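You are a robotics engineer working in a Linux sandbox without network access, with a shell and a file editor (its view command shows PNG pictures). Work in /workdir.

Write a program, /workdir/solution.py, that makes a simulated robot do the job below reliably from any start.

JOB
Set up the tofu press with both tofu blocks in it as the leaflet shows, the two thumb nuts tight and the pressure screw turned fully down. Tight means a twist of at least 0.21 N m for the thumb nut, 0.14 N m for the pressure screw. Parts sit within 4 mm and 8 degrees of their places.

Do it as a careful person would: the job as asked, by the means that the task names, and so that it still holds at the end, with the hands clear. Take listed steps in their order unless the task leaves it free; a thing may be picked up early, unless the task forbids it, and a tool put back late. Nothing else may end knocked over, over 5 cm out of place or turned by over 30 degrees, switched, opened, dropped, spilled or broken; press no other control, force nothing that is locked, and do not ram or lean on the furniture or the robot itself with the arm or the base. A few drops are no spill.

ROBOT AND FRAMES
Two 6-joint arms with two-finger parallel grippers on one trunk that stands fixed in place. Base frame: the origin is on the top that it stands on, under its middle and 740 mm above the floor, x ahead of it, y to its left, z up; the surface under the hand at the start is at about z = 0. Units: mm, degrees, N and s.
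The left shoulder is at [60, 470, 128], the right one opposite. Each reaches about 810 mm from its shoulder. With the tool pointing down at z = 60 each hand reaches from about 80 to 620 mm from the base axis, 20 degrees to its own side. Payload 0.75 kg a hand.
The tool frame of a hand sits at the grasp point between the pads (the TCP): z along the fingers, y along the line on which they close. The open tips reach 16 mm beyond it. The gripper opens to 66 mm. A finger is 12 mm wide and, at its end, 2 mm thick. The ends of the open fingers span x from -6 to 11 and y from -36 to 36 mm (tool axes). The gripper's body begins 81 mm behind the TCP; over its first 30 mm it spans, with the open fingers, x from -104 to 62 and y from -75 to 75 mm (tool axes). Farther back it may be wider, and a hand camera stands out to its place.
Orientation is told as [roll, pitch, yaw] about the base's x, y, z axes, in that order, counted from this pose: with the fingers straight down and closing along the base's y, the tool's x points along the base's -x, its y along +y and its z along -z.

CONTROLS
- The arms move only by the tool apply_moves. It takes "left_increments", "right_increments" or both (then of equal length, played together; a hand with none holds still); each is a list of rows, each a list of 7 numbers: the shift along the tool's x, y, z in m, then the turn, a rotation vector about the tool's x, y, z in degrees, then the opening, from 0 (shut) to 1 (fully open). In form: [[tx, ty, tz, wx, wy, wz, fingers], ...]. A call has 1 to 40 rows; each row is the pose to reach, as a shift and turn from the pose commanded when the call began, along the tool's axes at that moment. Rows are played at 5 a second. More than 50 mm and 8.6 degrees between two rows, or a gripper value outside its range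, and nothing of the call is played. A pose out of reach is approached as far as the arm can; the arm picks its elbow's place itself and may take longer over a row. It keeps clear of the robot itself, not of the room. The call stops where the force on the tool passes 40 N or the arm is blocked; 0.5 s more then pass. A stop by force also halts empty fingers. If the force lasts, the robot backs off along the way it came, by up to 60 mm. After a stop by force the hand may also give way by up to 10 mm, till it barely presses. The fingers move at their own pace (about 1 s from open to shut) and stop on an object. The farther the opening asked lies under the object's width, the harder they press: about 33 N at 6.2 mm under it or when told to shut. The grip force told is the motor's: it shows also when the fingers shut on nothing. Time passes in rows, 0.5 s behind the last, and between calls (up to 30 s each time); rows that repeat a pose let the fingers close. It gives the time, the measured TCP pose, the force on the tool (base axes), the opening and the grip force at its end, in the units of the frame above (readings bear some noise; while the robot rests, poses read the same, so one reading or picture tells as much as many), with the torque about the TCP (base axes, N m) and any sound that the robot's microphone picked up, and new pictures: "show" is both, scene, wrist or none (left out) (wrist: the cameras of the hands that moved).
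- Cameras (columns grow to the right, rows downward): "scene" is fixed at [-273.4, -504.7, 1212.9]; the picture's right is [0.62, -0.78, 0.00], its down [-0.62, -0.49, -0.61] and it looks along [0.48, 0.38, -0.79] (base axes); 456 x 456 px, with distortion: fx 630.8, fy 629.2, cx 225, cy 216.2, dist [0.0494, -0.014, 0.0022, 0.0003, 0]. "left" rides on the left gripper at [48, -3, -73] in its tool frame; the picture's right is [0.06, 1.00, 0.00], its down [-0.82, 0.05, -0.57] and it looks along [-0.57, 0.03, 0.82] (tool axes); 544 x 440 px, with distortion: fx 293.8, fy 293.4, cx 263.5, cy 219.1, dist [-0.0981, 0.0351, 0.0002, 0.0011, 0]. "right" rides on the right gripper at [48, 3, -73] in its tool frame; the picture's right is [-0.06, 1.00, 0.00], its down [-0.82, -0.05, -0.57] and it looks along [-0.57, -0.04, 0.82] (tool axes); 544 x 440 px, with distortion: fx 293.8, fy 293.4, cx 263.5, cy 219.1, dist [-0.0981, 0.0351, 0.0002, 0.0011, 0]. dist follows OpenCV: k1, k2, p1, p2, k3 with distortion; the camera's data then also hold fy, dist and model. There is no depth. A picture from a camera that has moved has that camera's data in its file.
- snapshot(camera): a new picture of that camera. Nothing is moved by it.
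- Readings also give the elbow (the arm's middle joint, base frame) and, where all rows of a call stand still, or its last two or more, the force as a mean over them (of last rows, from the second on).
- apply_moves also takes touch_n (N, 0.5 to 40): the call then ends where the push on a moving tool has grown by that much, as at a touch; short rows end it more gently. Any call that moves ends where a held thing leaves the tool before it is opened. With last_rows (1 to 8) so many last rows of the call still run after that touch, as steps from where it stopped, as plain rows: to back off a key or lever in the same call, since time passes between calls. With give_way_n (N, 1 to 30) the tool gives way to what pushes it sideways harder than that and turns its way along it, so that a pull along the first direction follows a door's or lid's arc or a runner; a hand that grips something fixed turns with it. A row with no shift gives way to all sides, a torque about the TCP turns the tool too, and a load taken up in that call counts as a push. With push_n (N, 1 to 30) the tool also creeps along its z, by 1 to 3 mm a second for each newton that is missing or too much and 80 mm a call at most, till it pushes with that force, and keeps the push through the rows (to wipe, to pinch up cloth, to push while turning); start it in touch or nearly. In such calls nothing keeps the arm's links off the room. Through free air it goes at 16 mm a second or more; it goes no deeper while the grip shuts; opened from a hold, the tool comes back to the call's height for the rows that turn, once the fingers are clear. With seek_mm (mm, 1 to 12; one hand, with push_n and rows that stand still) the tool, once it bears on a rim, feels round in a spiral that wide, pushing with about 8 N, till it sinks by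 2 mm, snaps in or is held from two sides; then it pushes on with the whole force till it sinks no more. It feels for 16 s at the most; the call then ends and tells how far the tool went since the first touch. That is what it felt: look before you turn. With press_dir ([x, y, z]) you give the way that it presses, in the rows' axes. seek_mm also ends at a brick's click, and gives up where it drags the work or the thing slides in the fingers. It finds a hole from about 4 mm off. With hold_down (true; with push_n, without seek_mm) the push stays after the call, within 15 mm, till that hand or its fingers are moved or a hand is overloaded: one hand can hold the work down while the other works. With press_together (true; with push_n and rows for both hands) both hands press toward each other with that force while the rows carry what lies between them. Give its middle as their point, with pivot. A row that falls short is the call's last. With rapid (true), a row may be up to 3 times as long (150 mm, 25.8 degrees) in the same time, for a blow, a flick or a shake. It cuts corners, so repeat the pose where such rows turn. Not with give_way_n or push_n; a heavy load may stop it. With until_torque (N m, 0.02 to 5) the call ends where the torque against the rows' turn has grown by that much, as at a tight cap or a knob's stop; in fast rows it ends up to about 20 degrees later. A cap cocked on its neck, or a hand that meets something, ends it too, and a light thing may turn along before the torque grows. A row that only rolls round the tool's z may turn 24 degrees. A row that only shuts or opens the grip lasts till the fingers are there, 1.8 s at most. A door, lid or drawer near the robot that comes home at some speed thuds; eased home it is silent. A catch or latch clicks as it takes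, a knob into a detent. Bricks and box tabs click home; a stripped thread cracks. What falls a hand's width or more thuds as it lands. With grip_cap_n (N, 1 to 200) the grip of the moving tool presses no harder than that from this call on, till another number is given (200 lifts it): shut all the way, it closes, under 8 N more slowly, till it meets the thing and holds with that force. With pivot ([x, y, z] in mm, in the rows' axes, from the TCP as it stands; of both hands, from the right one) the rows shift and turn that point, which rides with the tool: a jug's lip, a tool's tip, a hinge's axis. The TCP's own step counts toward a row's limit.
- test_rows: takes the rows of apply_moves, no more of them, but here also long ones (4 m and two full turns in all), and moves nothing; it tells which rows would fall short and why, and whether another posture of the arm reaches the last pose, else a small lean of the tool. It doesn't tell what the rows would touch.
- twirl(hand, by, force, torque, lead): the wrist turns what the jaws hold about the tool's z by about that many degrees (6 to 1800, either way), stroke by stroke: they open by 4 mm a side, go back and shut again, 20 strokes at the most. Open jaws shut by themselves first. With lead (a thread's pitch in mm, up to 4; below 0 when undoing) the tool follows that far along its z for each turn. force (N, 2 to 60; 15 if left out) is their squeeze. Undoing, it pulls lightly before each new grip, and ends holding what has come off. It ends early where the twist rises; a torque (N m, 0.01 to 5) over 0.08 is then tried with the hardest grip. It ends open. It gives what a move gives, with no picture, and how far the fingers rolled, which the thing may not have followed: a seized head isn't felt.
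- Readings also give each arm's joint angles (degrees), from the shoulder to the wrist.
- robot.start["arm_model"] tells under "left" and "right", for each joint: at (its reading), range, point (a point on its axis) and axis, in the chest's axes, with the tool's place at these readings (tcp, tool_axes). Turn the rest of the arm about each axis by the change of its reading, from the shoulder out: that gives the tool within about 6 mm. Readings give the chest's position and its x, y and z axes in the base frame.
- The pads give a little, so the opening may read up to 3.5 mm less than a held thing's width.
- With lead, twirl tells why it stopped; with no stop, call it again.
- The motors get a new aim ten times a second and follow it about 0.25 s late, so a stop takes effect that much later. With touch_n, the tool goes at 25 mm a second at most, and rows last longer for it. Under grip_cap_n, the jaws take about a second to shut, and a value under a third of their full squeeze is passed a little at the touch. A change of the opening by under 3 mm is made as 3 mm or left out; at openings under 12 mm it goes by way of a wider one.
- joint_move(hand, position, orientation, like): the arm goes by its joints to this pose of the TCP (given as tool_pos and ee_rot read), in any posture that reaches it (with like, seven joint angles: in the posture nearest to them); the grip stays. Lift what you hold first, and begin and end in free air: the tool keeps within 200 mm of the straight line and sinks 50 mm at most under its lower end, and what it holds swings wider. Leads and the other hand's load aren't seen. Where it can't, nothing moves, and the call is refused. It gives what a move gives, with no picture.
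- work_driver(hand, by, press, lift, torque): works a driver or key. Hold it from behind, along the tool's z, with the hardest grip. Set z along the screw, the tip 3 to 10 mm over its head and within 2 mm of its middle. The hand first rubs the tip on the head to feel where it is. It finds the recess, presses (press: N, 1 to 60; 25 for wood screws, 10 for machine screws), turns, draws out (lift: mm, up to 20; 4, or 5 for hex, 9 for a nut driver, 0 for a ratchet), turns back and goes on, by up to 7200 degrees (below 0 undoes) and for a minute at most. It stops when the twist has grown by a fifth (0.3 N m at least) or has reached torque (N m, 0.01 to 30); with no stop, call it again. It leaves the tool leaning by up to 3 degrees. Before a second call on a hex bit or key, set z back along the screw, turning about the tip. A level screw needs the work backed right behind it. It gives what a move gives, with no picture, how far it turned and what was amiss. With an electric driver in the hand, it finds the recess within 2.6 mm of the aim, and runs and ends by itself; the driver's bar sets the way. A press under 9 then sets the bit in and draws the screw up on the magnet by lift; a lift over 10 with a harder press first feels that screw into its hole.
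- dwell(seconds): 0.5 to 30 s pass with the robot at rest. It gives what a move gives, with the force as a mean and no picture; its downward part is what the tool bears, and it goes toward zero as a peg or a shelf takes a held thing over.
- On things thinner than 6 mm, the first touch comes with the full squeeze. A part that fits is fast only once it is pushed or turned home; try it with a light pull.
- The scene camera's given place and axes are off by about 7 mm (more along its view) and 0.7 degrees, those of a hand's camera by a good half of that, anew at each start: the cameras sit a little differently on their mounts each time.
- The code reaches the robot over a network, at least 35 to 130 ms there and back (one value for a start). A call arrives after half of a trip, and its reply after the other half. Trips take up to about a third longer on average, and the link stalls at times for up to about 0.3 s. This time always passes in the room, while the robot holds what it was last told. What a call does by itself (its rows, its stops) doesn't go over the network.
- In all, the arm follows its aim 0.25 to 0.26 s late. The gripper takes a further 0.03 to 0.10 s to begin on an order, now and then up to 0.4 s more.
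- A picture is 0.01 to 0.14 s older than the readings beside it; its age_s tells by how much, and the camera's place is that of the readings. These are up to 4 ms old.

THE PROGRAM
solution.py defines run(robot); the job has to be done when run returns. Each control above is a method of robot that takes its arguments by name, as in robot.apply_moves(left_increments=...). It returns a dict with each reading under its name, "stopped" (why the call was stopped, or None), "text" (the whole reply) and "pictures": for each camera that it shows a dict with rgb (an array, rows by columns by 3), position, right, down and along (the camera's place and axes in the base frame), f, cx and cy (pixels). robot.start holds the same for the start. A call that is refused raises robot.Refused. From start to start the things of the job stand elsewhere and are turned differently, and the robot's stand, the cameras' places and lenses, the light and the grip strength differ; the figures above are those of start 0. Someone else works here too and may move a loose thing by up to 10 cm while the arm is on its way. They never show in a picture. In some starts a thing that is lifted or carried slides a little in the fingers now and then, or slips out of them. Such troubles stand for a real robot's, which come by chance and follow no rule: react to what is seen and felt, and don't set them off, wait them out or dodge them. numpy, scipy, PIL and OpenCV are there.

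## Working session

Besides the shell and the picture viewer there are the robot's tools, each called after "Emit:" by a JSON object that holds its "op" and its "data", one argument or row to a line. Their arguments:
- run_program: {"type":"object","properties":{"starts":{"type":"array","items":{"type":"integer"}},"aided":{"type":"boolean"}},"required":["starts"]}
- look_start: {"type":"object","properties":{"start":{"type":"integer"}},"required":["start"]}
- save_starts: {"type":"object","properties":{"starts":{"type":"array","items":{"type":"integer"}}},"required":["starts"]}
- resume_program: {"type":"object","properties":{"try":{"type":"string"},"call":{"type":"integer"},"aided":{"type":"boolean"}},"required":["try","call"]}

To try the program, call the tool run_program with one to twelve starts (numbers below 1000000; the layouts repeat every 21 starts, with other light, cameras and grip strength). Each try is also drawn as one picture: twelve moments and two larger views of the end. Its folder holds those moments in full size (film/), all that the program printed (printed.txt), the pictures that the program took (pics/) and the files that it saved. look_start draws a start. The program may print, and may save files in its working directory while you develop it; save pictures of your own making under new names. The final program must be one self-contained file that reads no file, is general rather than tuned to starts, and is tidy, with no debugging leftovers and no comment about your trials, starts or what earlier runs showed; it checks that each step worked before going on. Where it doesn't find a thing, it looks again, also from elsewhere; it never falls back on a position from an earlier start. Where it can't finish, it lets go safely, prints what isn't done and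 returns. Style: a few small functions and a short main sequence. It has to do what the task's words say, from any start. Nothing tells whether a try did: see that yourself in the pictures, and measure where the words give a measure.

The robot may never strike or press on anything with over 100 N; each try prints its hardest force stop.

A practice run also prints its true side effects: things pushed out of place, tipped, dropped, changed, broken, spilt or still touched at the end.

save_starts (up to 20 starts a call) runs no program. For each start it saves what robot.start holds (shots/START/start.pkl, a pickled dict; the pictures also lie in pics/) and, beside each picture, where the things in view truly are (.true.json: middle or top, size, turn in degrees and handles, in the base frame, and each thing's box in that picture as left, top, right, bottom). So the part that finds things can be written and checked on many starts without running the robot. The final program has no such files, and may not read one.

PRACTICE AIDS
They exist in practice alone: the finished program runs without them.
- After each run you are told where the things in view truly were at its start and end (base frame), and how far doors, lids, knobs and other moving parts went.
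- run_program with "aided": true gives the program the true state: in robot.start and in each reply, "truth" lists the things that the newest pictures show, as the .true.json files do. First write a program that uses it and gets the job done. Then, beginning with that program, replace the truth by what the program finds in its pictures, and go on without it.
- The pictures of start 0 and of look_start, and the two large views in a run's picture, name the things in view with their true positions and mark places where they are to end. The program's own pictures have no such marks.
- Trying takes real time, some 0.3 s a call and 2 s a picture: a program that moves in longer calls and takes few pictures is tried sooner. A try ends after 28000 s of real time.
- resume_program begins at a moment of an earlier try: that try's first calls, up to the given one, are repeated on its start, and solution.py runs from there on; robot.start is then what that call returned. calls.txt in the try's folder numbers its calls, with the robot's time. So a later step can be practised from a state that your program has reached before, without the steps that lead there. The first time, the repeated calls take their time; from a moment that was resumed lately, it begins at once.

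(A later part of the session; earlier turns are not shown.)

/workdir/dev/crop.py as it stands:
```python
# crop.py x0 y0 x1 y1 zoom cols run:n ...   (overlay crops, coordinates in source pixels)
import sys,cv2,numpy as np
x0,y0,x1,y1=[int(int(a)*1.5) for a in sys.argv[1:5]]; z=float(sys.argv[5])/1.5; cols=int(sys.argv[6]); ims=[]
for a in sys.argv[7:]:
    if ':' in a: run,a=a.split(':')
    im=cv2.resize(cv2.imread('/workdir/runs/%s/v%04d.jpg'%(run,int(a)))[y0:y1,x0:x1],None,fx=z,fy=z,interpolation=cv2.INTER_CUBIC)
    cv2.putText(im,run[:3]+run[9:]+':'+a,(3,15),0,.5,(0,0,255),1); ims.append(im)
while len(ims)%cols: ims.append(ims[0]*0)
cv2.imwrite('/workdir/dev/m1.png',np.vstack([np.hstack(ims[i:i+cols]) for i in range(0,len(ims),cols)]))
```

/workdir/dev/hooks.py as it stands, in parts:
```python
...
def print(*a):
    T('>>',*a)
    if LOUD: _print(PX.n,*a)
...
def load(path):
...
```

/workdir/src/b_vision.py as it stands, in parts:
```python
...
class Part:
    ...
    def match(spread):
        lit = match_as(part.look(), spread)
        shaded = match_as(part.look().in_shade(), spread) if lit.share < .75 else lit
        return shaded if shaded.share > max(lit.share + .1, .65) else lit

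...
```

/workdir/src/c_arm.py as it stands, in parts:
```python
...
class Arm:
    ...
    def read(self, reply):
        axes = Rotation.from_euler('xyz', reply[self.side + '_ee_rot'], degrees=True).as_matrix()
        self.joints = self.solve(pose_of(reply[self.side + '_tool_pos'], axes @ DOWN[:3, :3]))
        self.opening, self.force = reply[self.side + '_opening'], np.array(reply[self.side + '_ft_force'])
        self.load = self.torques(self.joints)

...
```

```bash
cd /workdir; cat dev/tr.py; python3 dev/tr.py 048_start106 48 58 68 71 77 85 88 95 103 111; python3 dev/crop.py 0 0 560 330 1.1 2 048_start106:71 048_start106:77 048_start106:85 048_start106:88 048_start106:95 048_start106:103
```

```text
import pickle,sys,glob
run=sys.argv[1]
for n in sys.argv[2:]:
    o=pickle.load(open('/workdir/runs/%s/l%04d.pkl'%(run,int(n)),'rb'))
    print(n,'; '.join('%s %s y%d t%d'%(t['name'][-9:],[int(c) for c in t['centre']],t['yaw'],t['tilt']) for t in o['truth'] if 'yaw' in t and not any(w in t['name'] for w in('tray','leaflet'))))
48 ress base [234, -15, 71] y0 t0; drip pan [264, 399, 14] y-94 t0; tofu mold [366, 416, 35] y-94 t0; ofu block [355, 303, 24] y139 t0; ofu block [458, 341, 24] y-94 t0; ing plate [250, -148, 19] y-78 t0; cross bar [326, -202, 12] y-89 t0; on washer [422, -130, 15] y-89 t0; on washer [423, -190, 15] y-89 t0; thumb nut [376, -182, 12] y116 t0; thumb nut [274, -238, 12] y101 t0; ure screw [384, -314, 24] y172 t90
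58 ress base [234, -15, 71] y0 t0; drip pan [264, 399, 14] y-94 t0; tofu mold [366, 416, 35] y-94 t0; ofu block [355, 303, 24] y139 t0; ofu block [458, 341, 24] y-94 t0; ing plate [250, -148, 19] y-78 t0; cross bar [326, -202, 12] y-89 t0; on washer [422, -130, 15] y-89 t0; on washer [423, -190, 15] y-89 t0; thumb nut [376, -182, 12] y116 t0; thumb nut [274, -238, 12] y101 t0; ure screw [384, -314, 24] y172 t90
68 ress base [234, -15, 71] y0 t0; drip pan [261, 398, 54] y-94 t1; tofu mold [366, 416, 35] y-94 t0; ofu block [355, 303, 24] y139 t0; ofu block [458, 341, 24] y-94 t0; ing plate [250, -148, 19] y-78 t0; cross bar [326, -202, 12] y-89 t0; on washer [422, -130, 15] y-89 t0; on washer [423, -190, 15] y-89 t0; thumb nut [376, -182, 12] y116 t0; thumb nut [274, -238, 12] y101 t0; ure screw [384, -314, 24] y172 t90
71 ress base [234, -15, 71] y0 t0; drip pan [239, -15, 76] y-180 t4; tofu mold [366, 416, 35] y-94 t0; ofu block [355, 303, 24] y139 t0; ofu block [458, 341, 24] y-94 t0; ing plate [250, -148, 19] y-78 t0; cross bar [326, -202, 12] y-89 t0; on washer [422, -130, 15] y-89 t0; on washer [423, -190, 15] y-89 t0; thumb nut [376, -182, 12] y116 t0; thumb nut [274, -238, 12] y101 t0; ure screw [384, -314, 24] y172 t90
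77 ress base [234, -15, 71] y0 t0; drip pan [238, -13, 44] y180 t4; tofu mold [366, 416, 35] y-94 t0; ofu block [355, 303, 24] y139 t0; ofu block [458, 341, 24] y-94 t0; ing plate [250, -148, 19] y-78 t0; cross bar [326, -202, 12] y-89 t0; on washer [422, -130, 15] y-89 t0; on washer [423, -190, 15] y-89 t0; thumb nut [376, -182, 12] y116 t0; thumb nut [274, -238, 12] y101 t0; ure screw [384, -314, 24] y172 t90
85 ress base [234, -15, 71] y0 t0; drip pan [239, -16, 36] y180 t4; tofu mold [366, 416, 35] y-94 t0; ofu block [355, 303, 24] y139 t0; ofu block [458, 341, 24] y-94 t0; ing plate [250, -148, 19] y-78 t0; cross bar [326, -202, 12] y-89 t0; on washer [422, -130, 15] y-89 t0; on washer [423, -190, 15] y-89 t0; thumb nut [376, -182, 12] y116 t0; thumb nut [274, -238, 12] y101 t0; ure screw [384, -314, 24] y172 t90
88 ress base [234, -15, 71] y0 t0; drip pan [239, -14, 74] y180 t2; tofu mold [366, 416, 35] y-94 t0; ofu block [355, 303, 24] y139 t0; ofu block [458, 341, 24] y-94 t0; ing plate [250, -148, 19] y-78 t0; cross bar [326, -202, 12] y-89 t0; on washer [422, -130, 15] y-89 t0; on washer [423, -190, 15] y-89 t0; thumb nut [376, -182, 12] y116 t0; thumb nut [274, -238, 12] y101 t0; ure screw [384, -314, 24] y172 t90
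95 ress base [234, -15, 71] y0 t0; drip pan [241, -15, 40] y180 t3; tofu mold [366, 416, 35] y-94 t0; ofu block [355, 303, 24] y139 t0; ofu block [458, 341, 24] y-94 t0; ing plate [250, -148, 19] y-78 t0; cross bar [326, -202, 12] y-89 t0; on washer [422, -130, 15] y-89 t0; on washer [423, -190, 15] y-89 t0; thumb nut [376, -182, 12] y116 t0; thumb nut [274, -238, 12] y101 t0; ure screw [384, -314, 24] y172 t90
103 ress base [234, -15, 71] y0 t0; drip pan [241, -14, 69] y-180 t9; tofu mold [366, 416, 35] y-94 t0; ofu block [355, 303, 24] y139 t0; ofu block [458, 341, 24] y-94 t0; ing plate [250, -148, 19] y-78 t0; cross bar [326, -202, 12] y-89 t0; on washer [422, -130, 15] y-89 t0; on washer [423, -190, 15] y-89 t0; thumb nut [376, -182, 12] y116 t0; thumb nut [274, -238, 12] y101 t0; ure screw [384, -314, 24] y172 t90
111 ress base [237, -15, 71] y-1 t0; drip pan [258, -16, 41] y177 t8; tofu mold [366, 416, 35] y-94 t0; ofu block [355, 303, 24] y139 t0; ofu block [458, 341, 24] y-94 t0; ing plate [250, -148, 19] y-78 t0; cross bar [326, -202, 12] y-89 t0; on washer [422, -130, 15] y-89 t0; on washer [424, -190, 15] y-89 t0; thumb nut [376, -182, 12] y116 t0; thumb nut [274, -238, 12] y100 t0; ure screw [384, -314, 24] y172 t90
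```

View /workdir/dev/m1.png

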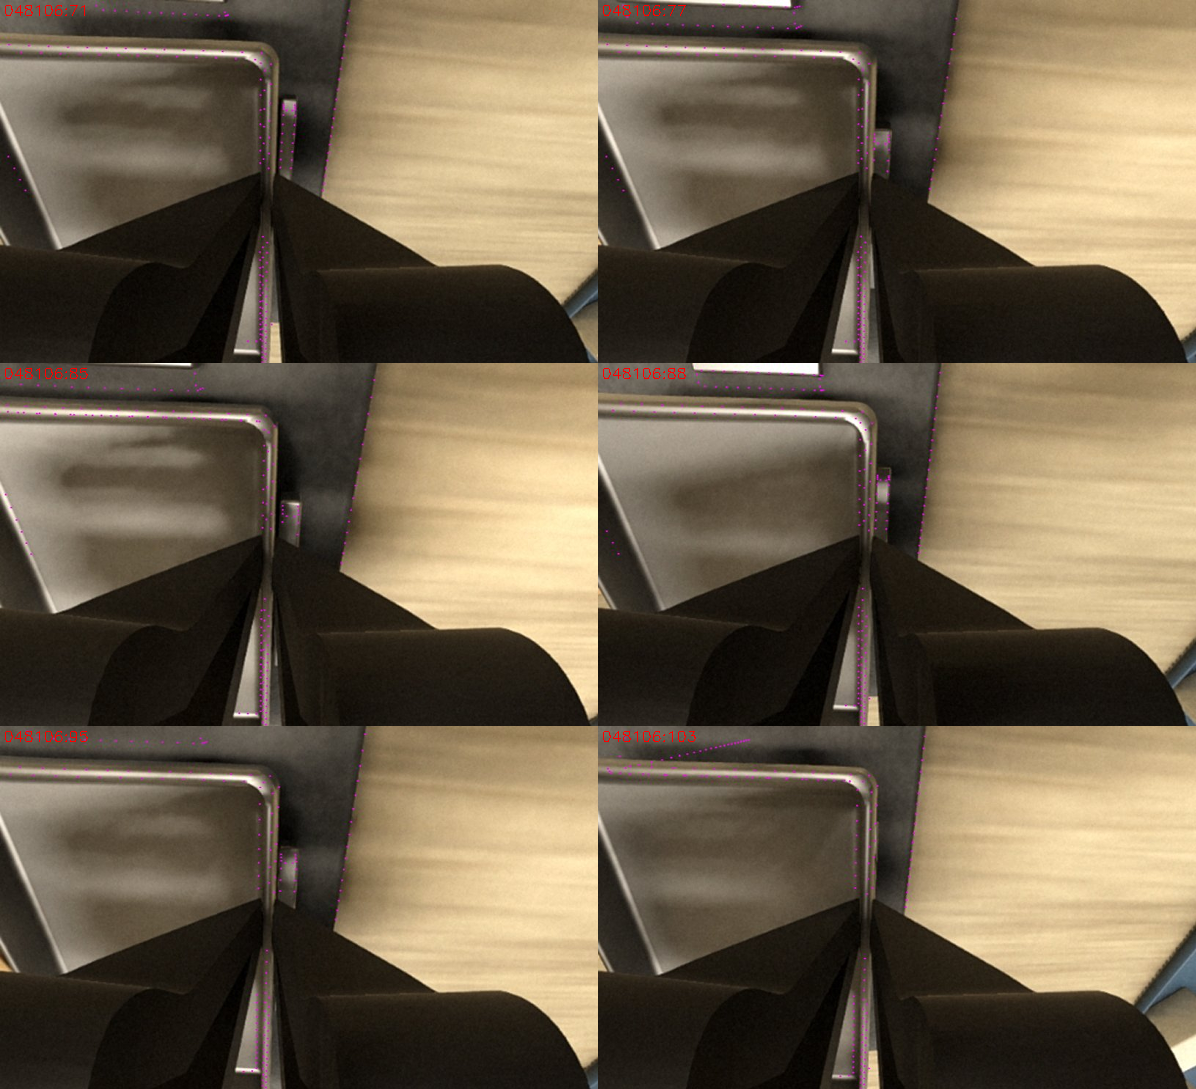

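```bash
cd /workdir; cat > dev/relerr.py <<'E'
import pickle,sys,glob,re,numpy as np
KEY={'drip pan':'drip pan','mold':'tofu mold','pressing plate':'pressing plate','cross bar':'cross bar'}
want=sys.argv[1]
for d in sorted(sum((glob.glob('/workdir/runs/%s_*'%r) for r in sys.argv[2:]),[])):
    L=open(d+'/trace.txt').read().split('\n'); out=[]
    for l in L:
        m=re.match(r'(\d+) >> lowered '+want+r' (\S+)',l)
        if m:
            n=int(m[1])+1
            try: o=pickle.load(open(d+'/l%04d.pkl'%n,'rb'))
            except: continue
            t={x['name']:x for x in o['truth']}
            if 'press base' not in t and not any('base' in k for k in t): continue
            tb=[v for k,v in t.items() if 'base' in k][0]; tp=[v for k,v in t.items() if k.endswith(KEY[want])]
            if not tp: continue
            tp=tp[0]
            P={a:b for a,b,c in o['parts']}
            h={'drip pan':10,'mold':31,'pressing plate':15,'cross bar':8}[want]
            bel=(P[want]@[0,0,h,1])[:2]-P['base'][:2,3]; tru=np.subtract(tp['centre'][:2],tb['centre'][:2])
            out.append('[%d h%s e(%.1f %.1f) t%d/%.0f]'%(n,m[2],*(tru-bel),tp['tilt'],np.degrees(np.arccos(min(P[want][2,2],1)))))
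    print(d[-12:],*out)
E
python3 dev/relerr.py "drip pan" 044 045 046 047 048; python3 -c "
import pickle;o=pickle.load(open('/workdir/runs/048_start106/l0071.pkl','rb'));print(o['truth'][:3])"
```

```text
/044_start14 [77 h15 e(-0.6 -0.5) t2/0]
/044_start26 [77 h15 e(0.0 -0.8) t3/1]
/044_start30 [76 h15 e(1.1 -0.3) t1/0]
/044_start34 [88 h15 e(0.3 -0.5) t1/1]
/044_start42 [78 h15 e(-0.9 -0.4) t6/1]
/044_start46
/044_start70 [78 h15 e(-0.6 -0.4) t1/1]
/044_start74 [85 h15 e(-0.2 -0.3) t0/0]
/044_start90 [53 h15 e(-2.2 -1.2) t4/1]
/044_start94 [76 h15 e(-0.8 -1.4) t6/0]
/045_start14 [86 h15 e(-0.8 -0.5) t1/1]
/045_start26 [76 h15 e(-1.1 -1.1) t2/0]
/045_start30 [118 h15 e(1.1 0.7) t1/2]
/045_start34 [75 h15 e(-0.6 -0.6) t1/0]
/045_start42 [93 h15 e(0.1 -0.0) t0/0]
/045_start46 [70 h15 e(-0.6 -0.3) t1/0]
/045_start70 [80 h15 e(-0.6 -1.1) t0/0]
/045_start74 [71 h15 e(-0.9 -0.1) t1/0]
/045_start90 [54 h15 e(0.0 -1.0) t1/1]
/045_start94 [73 h15 e(-0.9 -0.3) t1/1]
046_start100 [78 h15 e(-0.9 -0.1) t1/0] [84 h0.0 e(-1.3 -0.5) t0/0]
046_start101 [73 h15 e(-0.6 0.4) t4/0] [83 h0.0 e(0.1 1.0) t0/1]
046_start102 [97 h15 e(-1.0 -0.4) t1/0] [103 h0.0 e(-1.4 -0.7) t0/1]
046_start103 [100 h15 e(-1.0 -0.8) t3/1] [107 h0.0 e(-1.3 -1.0) t1/4]
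046_start111 [53 h15 e(-0.4 -1.2) t1/0] [61 h0.0 e(-0.2 -0.8) t0/1]
/046_start42 [78 h15 e(-0.2 1.2) t0/0] [84 h0.0 e(-0.8 0.4) t0/0]
/046_start46 [77 h15 e(0.6 -0.1) t1/0] [82 h0.0 e(0.1 -0.6) t0/1]
/046_start95 [77 h15 e(-1.4 -0.9) t1/2] [82 h0.0 e(-1.7 -1.2) t0/2]
/046_start96 [93 h15 e(-0.5 -0.7) t2/0] [100 h0.0 e(-1.3 -0.5) t0/7]
/046_start99 [73 h15 e(-0.8 -0.3) t2/0] [79 h0.0 e(-1.1 -0.7) t0/1]
/047_start95
048_start106 [77 h15 e(4.8 1.0) t4/0] [85 h0.0 e(4.1 -0.5) t4/4] [95 h15 e(6.2 0.7) t3/6] [111 h15 e(21.2 -0.7) t8/5]
048_start107 [76 h15 e(-0.1 0.5) t0/0] [81 h3 e(-0.1 -0.6) t0/0] [81 h0.0 e(-0.1 -0.6) t0/0]
048_start108 [129 h15 e(-0.2 -0.2) t1/0] [136 h0.0 e(-0.4 0.5) t0/0]
048_start110 [79 h15 e(-0.0 -0.3) t0/0] [87 h0.0 e(-0.8 -1.4) t0/1]
048_start112 [83 h15 e(0.2 -0.8) t2/1] [91 h0.0 e(-0.4 -0.8) t0/0]
048_start113 [109 h15 e(-0.4 -1.1) t1/0] [117 h0.0 e(0.4 -0.6) t0/0]
048_start114 [77 h15 e(0.2 -0.1) t1/0] [83 h0.0 e(0.1 -0.3) t1/1]
048_start115 [75 h15 e(-0.1 -0.9) t0/1] [81 h0.0 e(0.1 -0.7) t0/0]
048_start116 [78 h15 e(-0.2 -1.1) t0/1] [84 h0.0 e(-0.2 -1.0) t0/1]
048_start117 [75 h15 e(0.3 0.1) t2/0] [84 h0.0 e(0.6 -0.1) t1/0]
048_start118 [117 h15 e(-1.3 -0.3) t1/1] [122 h0.0 e(-0.9 0.2) t1/0]
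048_start119 [77 h15 e(0.2 0.1) t0/0] [82 h0.0 e(-0.5 0.2) t0/0]
[{'name': 'tofu press base', 'centre': [234.0, -15.0, 71.0], 'size': [230.0, 130.0, 141.0], 'yaw': 0.0, 'tilt': 0, 'foot_top_z': [0.0, 141.0]}, {'name': 'drip pan', 'centre': [239.0, -15.0, 76.0], 'size': [127.0, 83.0, 20.0], 'yaw': -180.0, 'tilt': 4, 'foot_top_z': [61.0, 91.0]}, {'name': 'tofu mold', 'centre': [366.0, 416.0, 35.0], 'size': [114.0, 70.0, 62.0], 'yaw': -94.0, 'tilt': 0, 'foot_top_z': [4.0, 66.0]}]
```

```bash
cd /workdir; cat > dev/pantilt.py <<'E'
import pickle,sys,glob,re,numpy as np
for d in sorted(sum((glob.glob('/workdir/runs/%s_*'%r) for r in sys.argv[1:]),[])):
    out=[]
    for l in open(d+'/trace.txt'):
        if '== step 2' in l: break
        m=re.match(r'(\d+) +obs drip pan (\w+) (.*) shift \[(.*)\] at',l)
        if m:
            try: o=pickle.load(open(d+'/l%04d.pkl'%int(m[1]),'rb'))
            except: continue
            P={a:(b,c) for a,b,c in o['parts']}
            if 'drip pan' not in P or not P['drip pan'][1]: continue
            tp=[x for x in o['truth'] if x['name']=='drip pan']
            if not tp: continue
            s=np.array(m[4].split(),float)
            out.append('[%s t%d/%.0f d%.0f,%.0f %s]'%(m[1],tp[0]['tilt'],np.degrees(np.arccos(min(P['drip pan'][0][2,2],1))),s[3],s[4],max(re.findall(r's(\S\.\d+)',m[3]) or ['-'])))
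    print(d[-12:],*out)
E
python3 dev/pantilt.py 044 045 046 048
```

```text
/044_start14 [68 t1/1 d-0,0 0.82] [71 t4/2 d-1,-2 0.91] [77 t2/0 d-0,0 0.90]
/044_start26 [68 t1/1 d0,-0 0.87] [71 t2/4 d-2,-4 0.92] [77 t3/1 d-0,0 0.89]
/044_start30 [67 t0/1 d-0,1 0.85] [70 t1/1 d0,0 0.77] [76 t1/0 d0,0 0.79]
/044_start34 [79 t0/1 d-0,0 0.78] [82 t1/0 d0,-0 0.88] [88 t1/1 d-0,-0 0.91]
/044_start42 [69 t0/1 d1,-0 0.91] [72 t0/6 d-5,-3 0.87] [78 t6/1 d-1,-0 0.87]
/044_start46
/044_start70 [69 t1/1 d-0,0 0.84] [72 t1/1 d0,-0 0.87] [78 t1/1 d0,-0 0.86]
/044_start74 [76 t0/0 d0,0 0.90] [79 t1/1 d0,-0 0.84] [85 t0/0 d0,-0 0.86]
/044_start90 [45 t0/0 d0,-1 0.93] [48 t0/4 d-3,3 0.90] [53 t4/1 d-1,1 0.89]
/044_start94 [67 t0/1 d-0,1 0.84] [70 t1/5 d-4,3 0.85] [76 t6/0 d-0,0 0.81]
/045_start14 [77 t0/1 d-0,0 0.87] [80 t1/1 d-1,0 0.89] [86 t1/1 d-0,0 0.89]
/045_start26 [68 t0/0 d-0,-0 0.89] [71 t1/2 d-1,-1 0.94] [76 t2/0 d-0,0 0.91]
/045_start30 [109 t1/1 d0,1 0.81] [112 t1/1 d0,0 0.81] [118 t1/2 d1,-2 0.82]
/045_start34 [65 t0/1 d-1,0 0.78] [68 t1/0 d0,-0 0.86] [75 t1/0 d-0,-0 0.91]
/045_start42 [84 t0/0 d1,0 0.83] [87 t0/1 d0,-0 0.88] [93 t0/0 d-0,0 0.85]
/045_start46 [61 t0/1 d-0,0 0.86] [64 t1/0 d0,-0 0.87] [70 t1/0 d0,-0 0.84]
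/045_start70 [71 t0/0 d-0,0 0.84] [74 t1/1 d0,-0 0.88] [80 t0/0 d0,-0 0.88]
/045_start74 [62 t0/1 d0,0 0.90] [65 t0/0 d0,-0 0.84] [71 t1/0 d0,-0 0.83]
/045_start90 [45 t1/1 d1,-0 0.94] [48 t0/0 d0,-0 0.78] [54 t1/1 d0,-0 0.84]
/045_start94 [65 t0/1 d-0,0 0.89] [68 t1/1 d0,-0 0.85] [73 t1/1 d0,-0 0.83]
046_start100 [68 t0/2 d-1,0 0.84] [71 t1/0 d0,0 0.85] [78 t1/0 d-0,0 0.84]
046_start101 [64 t1/1 d0,0 0.89] [67 t4/1 d0,-0 0.77] [73 t4/0 d0,-0 0.76]
046_start102 [87 t0/1 d-0,0 0.86] [90 t1/1 d-0,0 0.94] [97 t1/0 d-0,0 0.94]
046_start103 [90 t0/1 d-0,0 0.84] [93 t0/3 d-2,2 0.89] [100 t3/1 d-0,0 0.86]
046_start111 [44 t1/1 d1,1 0.84] [47 t1/0 d0,-0 0.85] [53 t1/0 d0,-0 0.86]
/046_start42 [69 t2/3 d1,3 0.92] [72 t0/0 d-0,-0 0.87] [78 t0/0 d-0,-0 0.86]
/046_start46 [68 t0/1 d-0,0 0.83] [71 t1/0 d0,-0 0.87] [77 t1/0 d0,-0 0.85]
/046_start95 [68 t1/1 d0,0 0.88] [71 t0/1 d0,0 0.83] [77 t1/2 d-2,1 0.89]
/046_start96 [84 t1/1 d1,-0 0.92] [87 t1/2 d-2,-0 0.90] [93 t2/0 d-0,-0 0.90]
/046_start99 [64 t0/3 d-3,1 0.93] [67 t4/3 d2,-0 0.95] [73 t2/0 d-0,0 0.91]
048_start106 [68 t1/4 d-2,3 0.86] [71 t4/0 d-0,-0 0.83] [77 t4/0 d-0,-0 0.77] [85 t4/4 d0,-4 0.88] [88 t2/4 d-1,4 0.87] [95 t3/6 d-6,-1 0.87] [103 t9/3 d-2,-3 0.87] [111 t8/5 d-0,-2 0.78]
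048_start107 [67 t1/1 d0,-0 0.91] [70 t1/1 d0,0 0.88] [76 t0/0 d0,0 0.82]
048_start108 [120 t1/1 d0,-1 0.91] [123 t1/1 d1,-0 0.89] [129 t1/0 d0,0 0.92]
048_start110 [70 t1/1 d0,0 0.82] [73 t1/1 d0,-0 0.90] [79 t0/0 d0,-0 0.91]
048_start112 [73 t0/0 d1,-1 0.88] [76 t1/1 d0,0 0.93] [83 t2/1 d0,0 0.92]
048_start113 [100 t0/1 d-0,0 0.87] [103 t1/1 d0,0 0.83] [109 t1/0 d0,0 0.85]
048_start114 [67 t0/1 d-0,0 0.92] [70 t1/1 d-1,0 0.90] [77 t1/0 d-0,0 0.90]
048_start115 [65 t1/1 d1,-0 0.81] [68 t1/0 d0,-0 0.94] [75 t0/1 d0,-0 0.91]
048_start116 [69 t1/1 d0,0 0.84] [72 t0/1 d0,-0 0.89] [78 t0/1 d0,-0 0.89]
048_start117 [65 t1/2 d0,2 0.92] [68 t1/1 d1,0 0.87] [75 t2/0 d0,0 0.87]
048_start118 [108 t1/2 d-0,0 0.87] [111 t1/0 d0,0 0.89] [117 t1/1 d-0,0 0.89]
048_start119 [68 t1/1 d0,0 0.86] [71 t1/0 d0,-0 0.90] [77 t0/0 d-0,-0 0.89]
```

```bash
cd /workdir; cat dev/raw.py; python3 dev/raw.py 0 0 280 160 2.2 2 1 048_start106:68 048_start106:71 044_start42:72 044_start94:70 046_start99:64 048_start107:70
```

```text
# raw.py x0 y0 x1 y1 zoom cols gamma run:n ...
import sys,cv2,numpy as np,pickle
x0,y0,x1,y1=map(int,sys.argv[1:5]); z=float(sys.argv[5]); cols=int(sys.argv[6]); g=float(sys.argv[7]); ims=[]
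for a in sys.argv[8:]:
    if ':' in a: run,a=a.split(':')
    im=pickle.load(open('/workdir/runs/%s/l%04d.pkl'%(run,int(a)),'rb'))['pic']['rgb'][y0:y1,x0:x1,::-1]
    im=np.ascontiguousarray(cv2.resize(np.uint8(255*(im/255.)**g),None,fx=z,fy=z,interpolation=cv2.INTER_CUBIC))
    cv2.putText(im,run[:3]+run[9:]+':'+a,(3,15),0,.5,(0,0,255),1); ims.append(im)
while len(ims)%cols: ims.append(ims[0]*0)
cv2.imwrite('/workdir/dev/m1.png',np.vstack([np.hstack(ims[i:i+cols]) for i in range(0,len(ims),cols)]))
```

View /workdir/dev/m1.png

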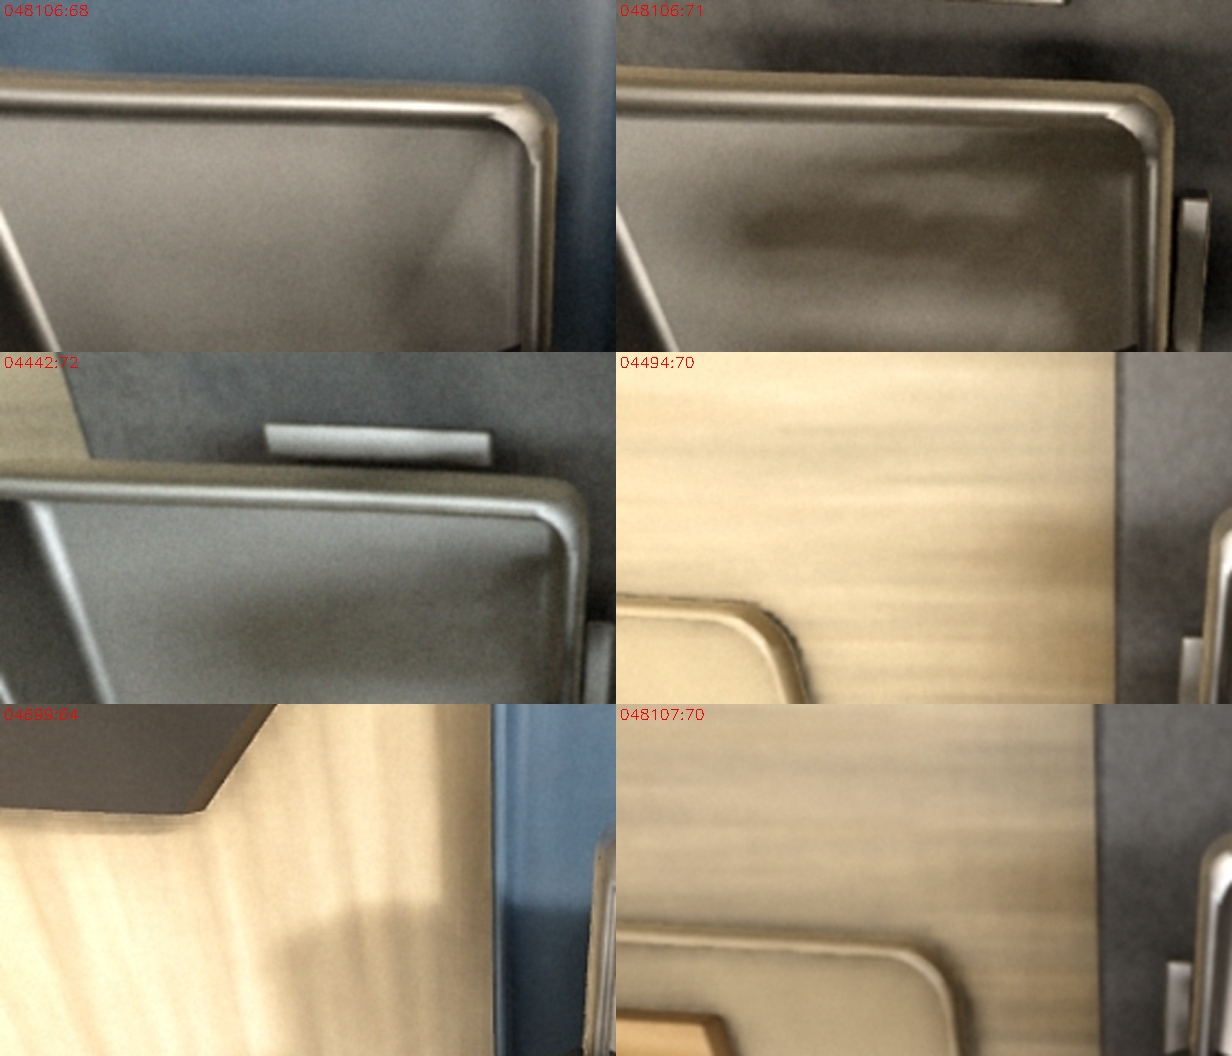

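```bash
cd /workdir; for p in mold "pressing plate" "cross bar"; do echo $p; python3 dev/relerr.py "$p" 045 046 048 | cut -c1-110; done
```

```text
mold
/045_start14 [119 h21 e(0.2 0.4) t1/1]
/045_start26 [109 h21 e(-0.2 0.2) t0/0]
/045_start30 [152 h21 e(0.8 -0.4) t1/0]
/045_start34 [121 h21 e(-0.3 -0.3) t1/0]
/045_start42 [124 h21 e(0.3 -0.4) t1/0]
/045_start46 [101 h21 e(0.7 -0.3) t1/0]
/045_start70 [114 h21 e(-0.2 -1.3) t0/0]
/045_start74 [110 h21 e(0.7 -0.5) t1/0]
/045_start90 [89 h21 e(0.0 -0.9) t0/0]
/045_start94 [114 h21 e(-0.6 -1.1) t0/0]
046_start100 [114 h21 e(0.7 -0.9) t0/1] [125 h0.0 e(0.0 0.1) t0/1]
046_start101 [112 h21 e(0.5 -0.8) t1/0] [121 h0.0 e(0.3 -0.6) t0/1]
046_start102 [131 h21 e(-0.6 -0.9) t1/0] [139 h0.0 e(-0.2 0.2) t0/0]
046_start103 [135 h21 e(0.9 -0.9) t1/1] [146 h0.0 e(0.3 -0.3) t0/1]
046_start111 [89 h21 e(0.3 -0.5) t1/0] [98 h0.0 e(-0.4 -0.8) t0/1]
/046_start42 [111 h21 e(-0.3 -0.3) t1/0] [119 h0.0 e(0.2 -0.5) t0/0]
/046_start46 [110 h21 e(0.6 -0.0) t0/1] [119 h0.0 e(1.1 -0.2) t0/1]
/046_start95 [111 h21 e(0.4 -1.3) t0/0] [121 h0.0 e(0.5 -0.4) t0/1]
/046_start96 [128 h21 e(-0.3 -0.3) t0/0] [141 h0.0 e(-0.5 -0.9) t0/0]
/046_start99 [107 h21 e(0.3 -0.6) t0/0] [113 h0.0 e(-0.0 0.0) t0/1]
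048_start106
048_start107 [109 h21 e(-0.0 -0.5) t1/0] [115 h0.0 e(-0.1 0.2) t0/0]
048_start108 [165 h21 e(-0.0 -0.6) t1/0] [172 h0.0 e(-0.7 0.4) t0/1]
048_start110 [115 h21 e(0.4 -1.0) t1/0] [126 h0.0 e(0.5 -0.3) t0/1]
048_start112 [130 h21 e(0.5 -0.0) t1/0] [139 h0.0 e(0.9 0.0) t0/0]
048_start113 [144 h21 e(0.2 -0.4) t1/0] [154 h0.0 e(0.6 -0.6) t0/0]
048_start114 [110 h21 e(0.5 0.0) t1/0] [116 h0.0 e(1.1 0.0) t0/0]
048_start115 [111 h21 e(0.6 -0.5) t1/0] [118 h0.0 e(1.3 -0.7) t0/0]
048_start116 [137 h21 e(-0.3 -0.4) t1/0] [146 h0.0 e(-0.2 -0.4) t0/1]
048_start117 [114 h21 e(0.1 0.0) t0/0] [122 h0.0 e(0.4 -0.3) t0/0]
048_start118 [150 h21 e(0.7 -0.7) t0/0] [161 h0.0 e(-0.4 -0.2) t0/1]
048_start119 [111 h21 e(0.4 0.3) t1/0] [117 h0.0 e(0.5 0.3) t1/0]
pressing plate
/045_start14 [253 h20 e(0.4 1.0) t0/0]
/045_start26 [243 h20 e(-0.2 0.6) t0/0]
/045_start30 [291 h20 e(0.6 -0.7) t0/0]
/045_start34 [258 h20 e(-0.5 0.1) t0/0]
/045_start42 [281 h20 e(0.1 0.0) t1/1]
/045_start46 [242 h20 e(0.1 0.0) t1/0]
/045_start70 [249 h20 e(-0.6 -0.9) t0/1]
/045_start74
/045_start90 [226 h20 e(0.4 -0.2) t1/0]
/045_start94 [272 h20 e(-0.3 -1.0) t0/1]
046_start100 [254 h20 e(-0.2 -0.3) t1/1] [260 h0.0 e(-0.1 -0.6) t1/1]
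046_start101 [270 h20 e(0.9 -0.7) t1/1] [277 h0.0 e(0.1 -0.3) t0/0]
046_start102 [269 h20 e(0.2 -0.7) t1/0] [276 h0.0 e(-0.4 0.1) t1/0]
046_start103 [274 h20 e(-0.2 -0.2) t1/1] [280 h0.0 e(0.0 -0.2) t1/1]
046_start111 [228 h20 e(-0.5 -0.1) t1/0] [236 h0.0 e(0.4 -1.3) t0/0]
/046_start42 [258 h20 e(-0.2 0.4) t0/1] [265 h0.0 e(0.5 -0.5) t0/0]
/046_start46 [244 h20 e(0.6 -0.2) t1/0] [250 h0.0 e(1.4 0.0) t0/0]
/046_start95 [249 h20 e(-0.4 -0.6) t0/1] [256 h0.0 e(-0.5 -0.1) t1/1]
/046_start96 [271 h20 e(0.5 -0.8) t0/0] [277 h0.0 e(-0.0 -1.0) t0/0]
/046_start99 [243 h20 e(0.3 0.2) t0/0] [250 h0.0 e(0.6 -0.1) t0/0]
048_start106
048_start107 [240 h20 e(0.7 -0.4) t0/1] [246 h0.0 e(0.6 0.1) t0/1]
048_start108 [298 h20 e(-0.3 0.4) t1/1] [305 h0.0 e(-0.0 -0.3) t1/0]
048_start110 [259 h20 e(0.6 -0.4) t0/0] [272 h0.0 e(0.1 -0.8) t0/1]
048_start112 [266 h20 e(0.5 -0.4) t0/1] [273 h0.0 e(1.1 -0.5) t1/0]
048_start113 [282 h20 e(0.5 -0.1) t1/1] [289 h0.0 e(1.1 -0.0) t0/0]
048_start114 [281 h20 e(0.2 -0.0) t0/0] [288 h0.0 e(0.8 -0.2) t0/1]
048_start115 [248 h20 e(0.4 -1.2) t1/0] [255 h0.0 e(0.6 -1.0) t1/0]
048_start116 [271 h20 e(0.1 -0.2) t0/0] [277 h0.0 e(0.1 -0.9) t0/0]
048_start117 [252 h20 e(0.6 0.1) t0/0] [258 h0.0 e(0.7 -0.3) t0/0]
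048_start118 [287 h20 e(-0.5 0.3) t1/0] [293 h0.0 e(0.0 -0.5) t1/0]
048_start119 [244 h20 e(0.1 1.0) t0/0] [251 h0.0 e(0.0 0.0) t0/0]
cross bar
/045_start14 [290 h34.5 e(0.5 0.8) t1/0]
/045_start26 [279 h34.5 e(-0.9 0.6) t0/1]
/045_start30 [324 h34.5 e(0.5 -0.6) t1/1]
/045_start34 [296 h34.5 e(-0.5 1.1) t1/0]
/045_start42 [317 h34.5 e(-0.2 0.7) t1/0]
/045_start46 [279 h34.5 e(0.4 0.3) t2/1]
/045_start70 [286 h34.5 e(-0.2 -0.3) t0/0]
/045_start74
/045_start90 [261 h34.5 e(0.2 -0.1) t1/0]
/045_start94 [307 h34.5 e(-0.6 -0.1) t1/1]
046_start100 [289 h34.5 e(-0.4 0.2) t1/1] [303 h0.0 e(-0.3 0.1) t0/1]
046_start101 [306 h34.5 e(0.8 -0.1) t1/1] [317 h0.0 e(-0.2 0.1) t0/0]
046_start102 [305 h34.5 e(-0.3 -0.1) t1/1] [316 h0.0 e(-0.0 -0.4) t0/0]
046_start103 [309 h34.5 e(-0.5 0.1) t1/1] [320 h0.0 e(-0.1 0.1) t0/0]
046_start111 [265 h34.5 e(0.1 -0.6) t0/1] [275 h0.0 e(-0.4 -0.6) t0/0]
/046_start42 [295 h34.5 e(-0.6 0.6) t1/0] [306 h0.0 e(-0.0 0.3) t0/0]
/046_start46 [283 h34.5 e(1.3 0.5) t1/1] [295 h0.0 e(1.4 0.3) t0/1]
/046_start95 [285 h34.5 e(-0.3 -0.3) t1/0] [295 h0.0 e(0.1 -0.2) t0/0]
/046_start96 [310 h34.5 e(0.1 -1.0) t1/0] [322 h0.0 e(0.4 -1.0) t1/1]
/046_start99 [279 h34.5 e(-0.5 0.8) t1/0] [288 h0.0 e(0.4 0.7) t0/0]
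048_start106
048_start107 [275 h34.5 e(-0.1 0.1) t1/0] [289 h0.0 e(-0.3 0.6) t0/0]
048_start108 [334 h34.5 e(-0.6 -0.3) t0/0] [344 h0.0 e(-0.1 -0.2) t0/0]
048_start110 [301 h34.5 e(0.2 0.2) t1/1] [312 h0.0 e(-0.3 -0.4) t0/1]
048_start112 [303 h34.5 e(0.4 0.3) t0/0] [316 h0.0 e(0.3 -0.1) t0/1]
048_start113 [319 h34.5 e(0.3 -0.3) t1/0] [332 h0.0 e(0.2 -0.0) t0/1]
048_start114 [317 h34.5 e(0.7 -0.1) t1/1] [328 h0.0 e(1.1 -0.7) t0/0]
048_start115 [284 h34.5 e(0.8 0.1) t0/0] [295 h0.0 e(0.1 -0.7) t0/0]
048_start116 [306 h34.5 e(-0.3 0.1) t1/0] [317 h0.0 e(-0.1 0.1) t0/1]
048_start117 [287 h34.5 e(0.8 0.2) t0/0] [298 h0.0 e(0.8 -0.2) t1/1]
048_start118 [326 h34.5 e(-0.2 0.1) t1/0] [338 h0.0 e(-0.2 -0.4) t1/1]
048_start119 [280 h34.5 e(0.5 0.9) t1/0] [292 h0.0 e(0.2 1.0) t0/1]
```

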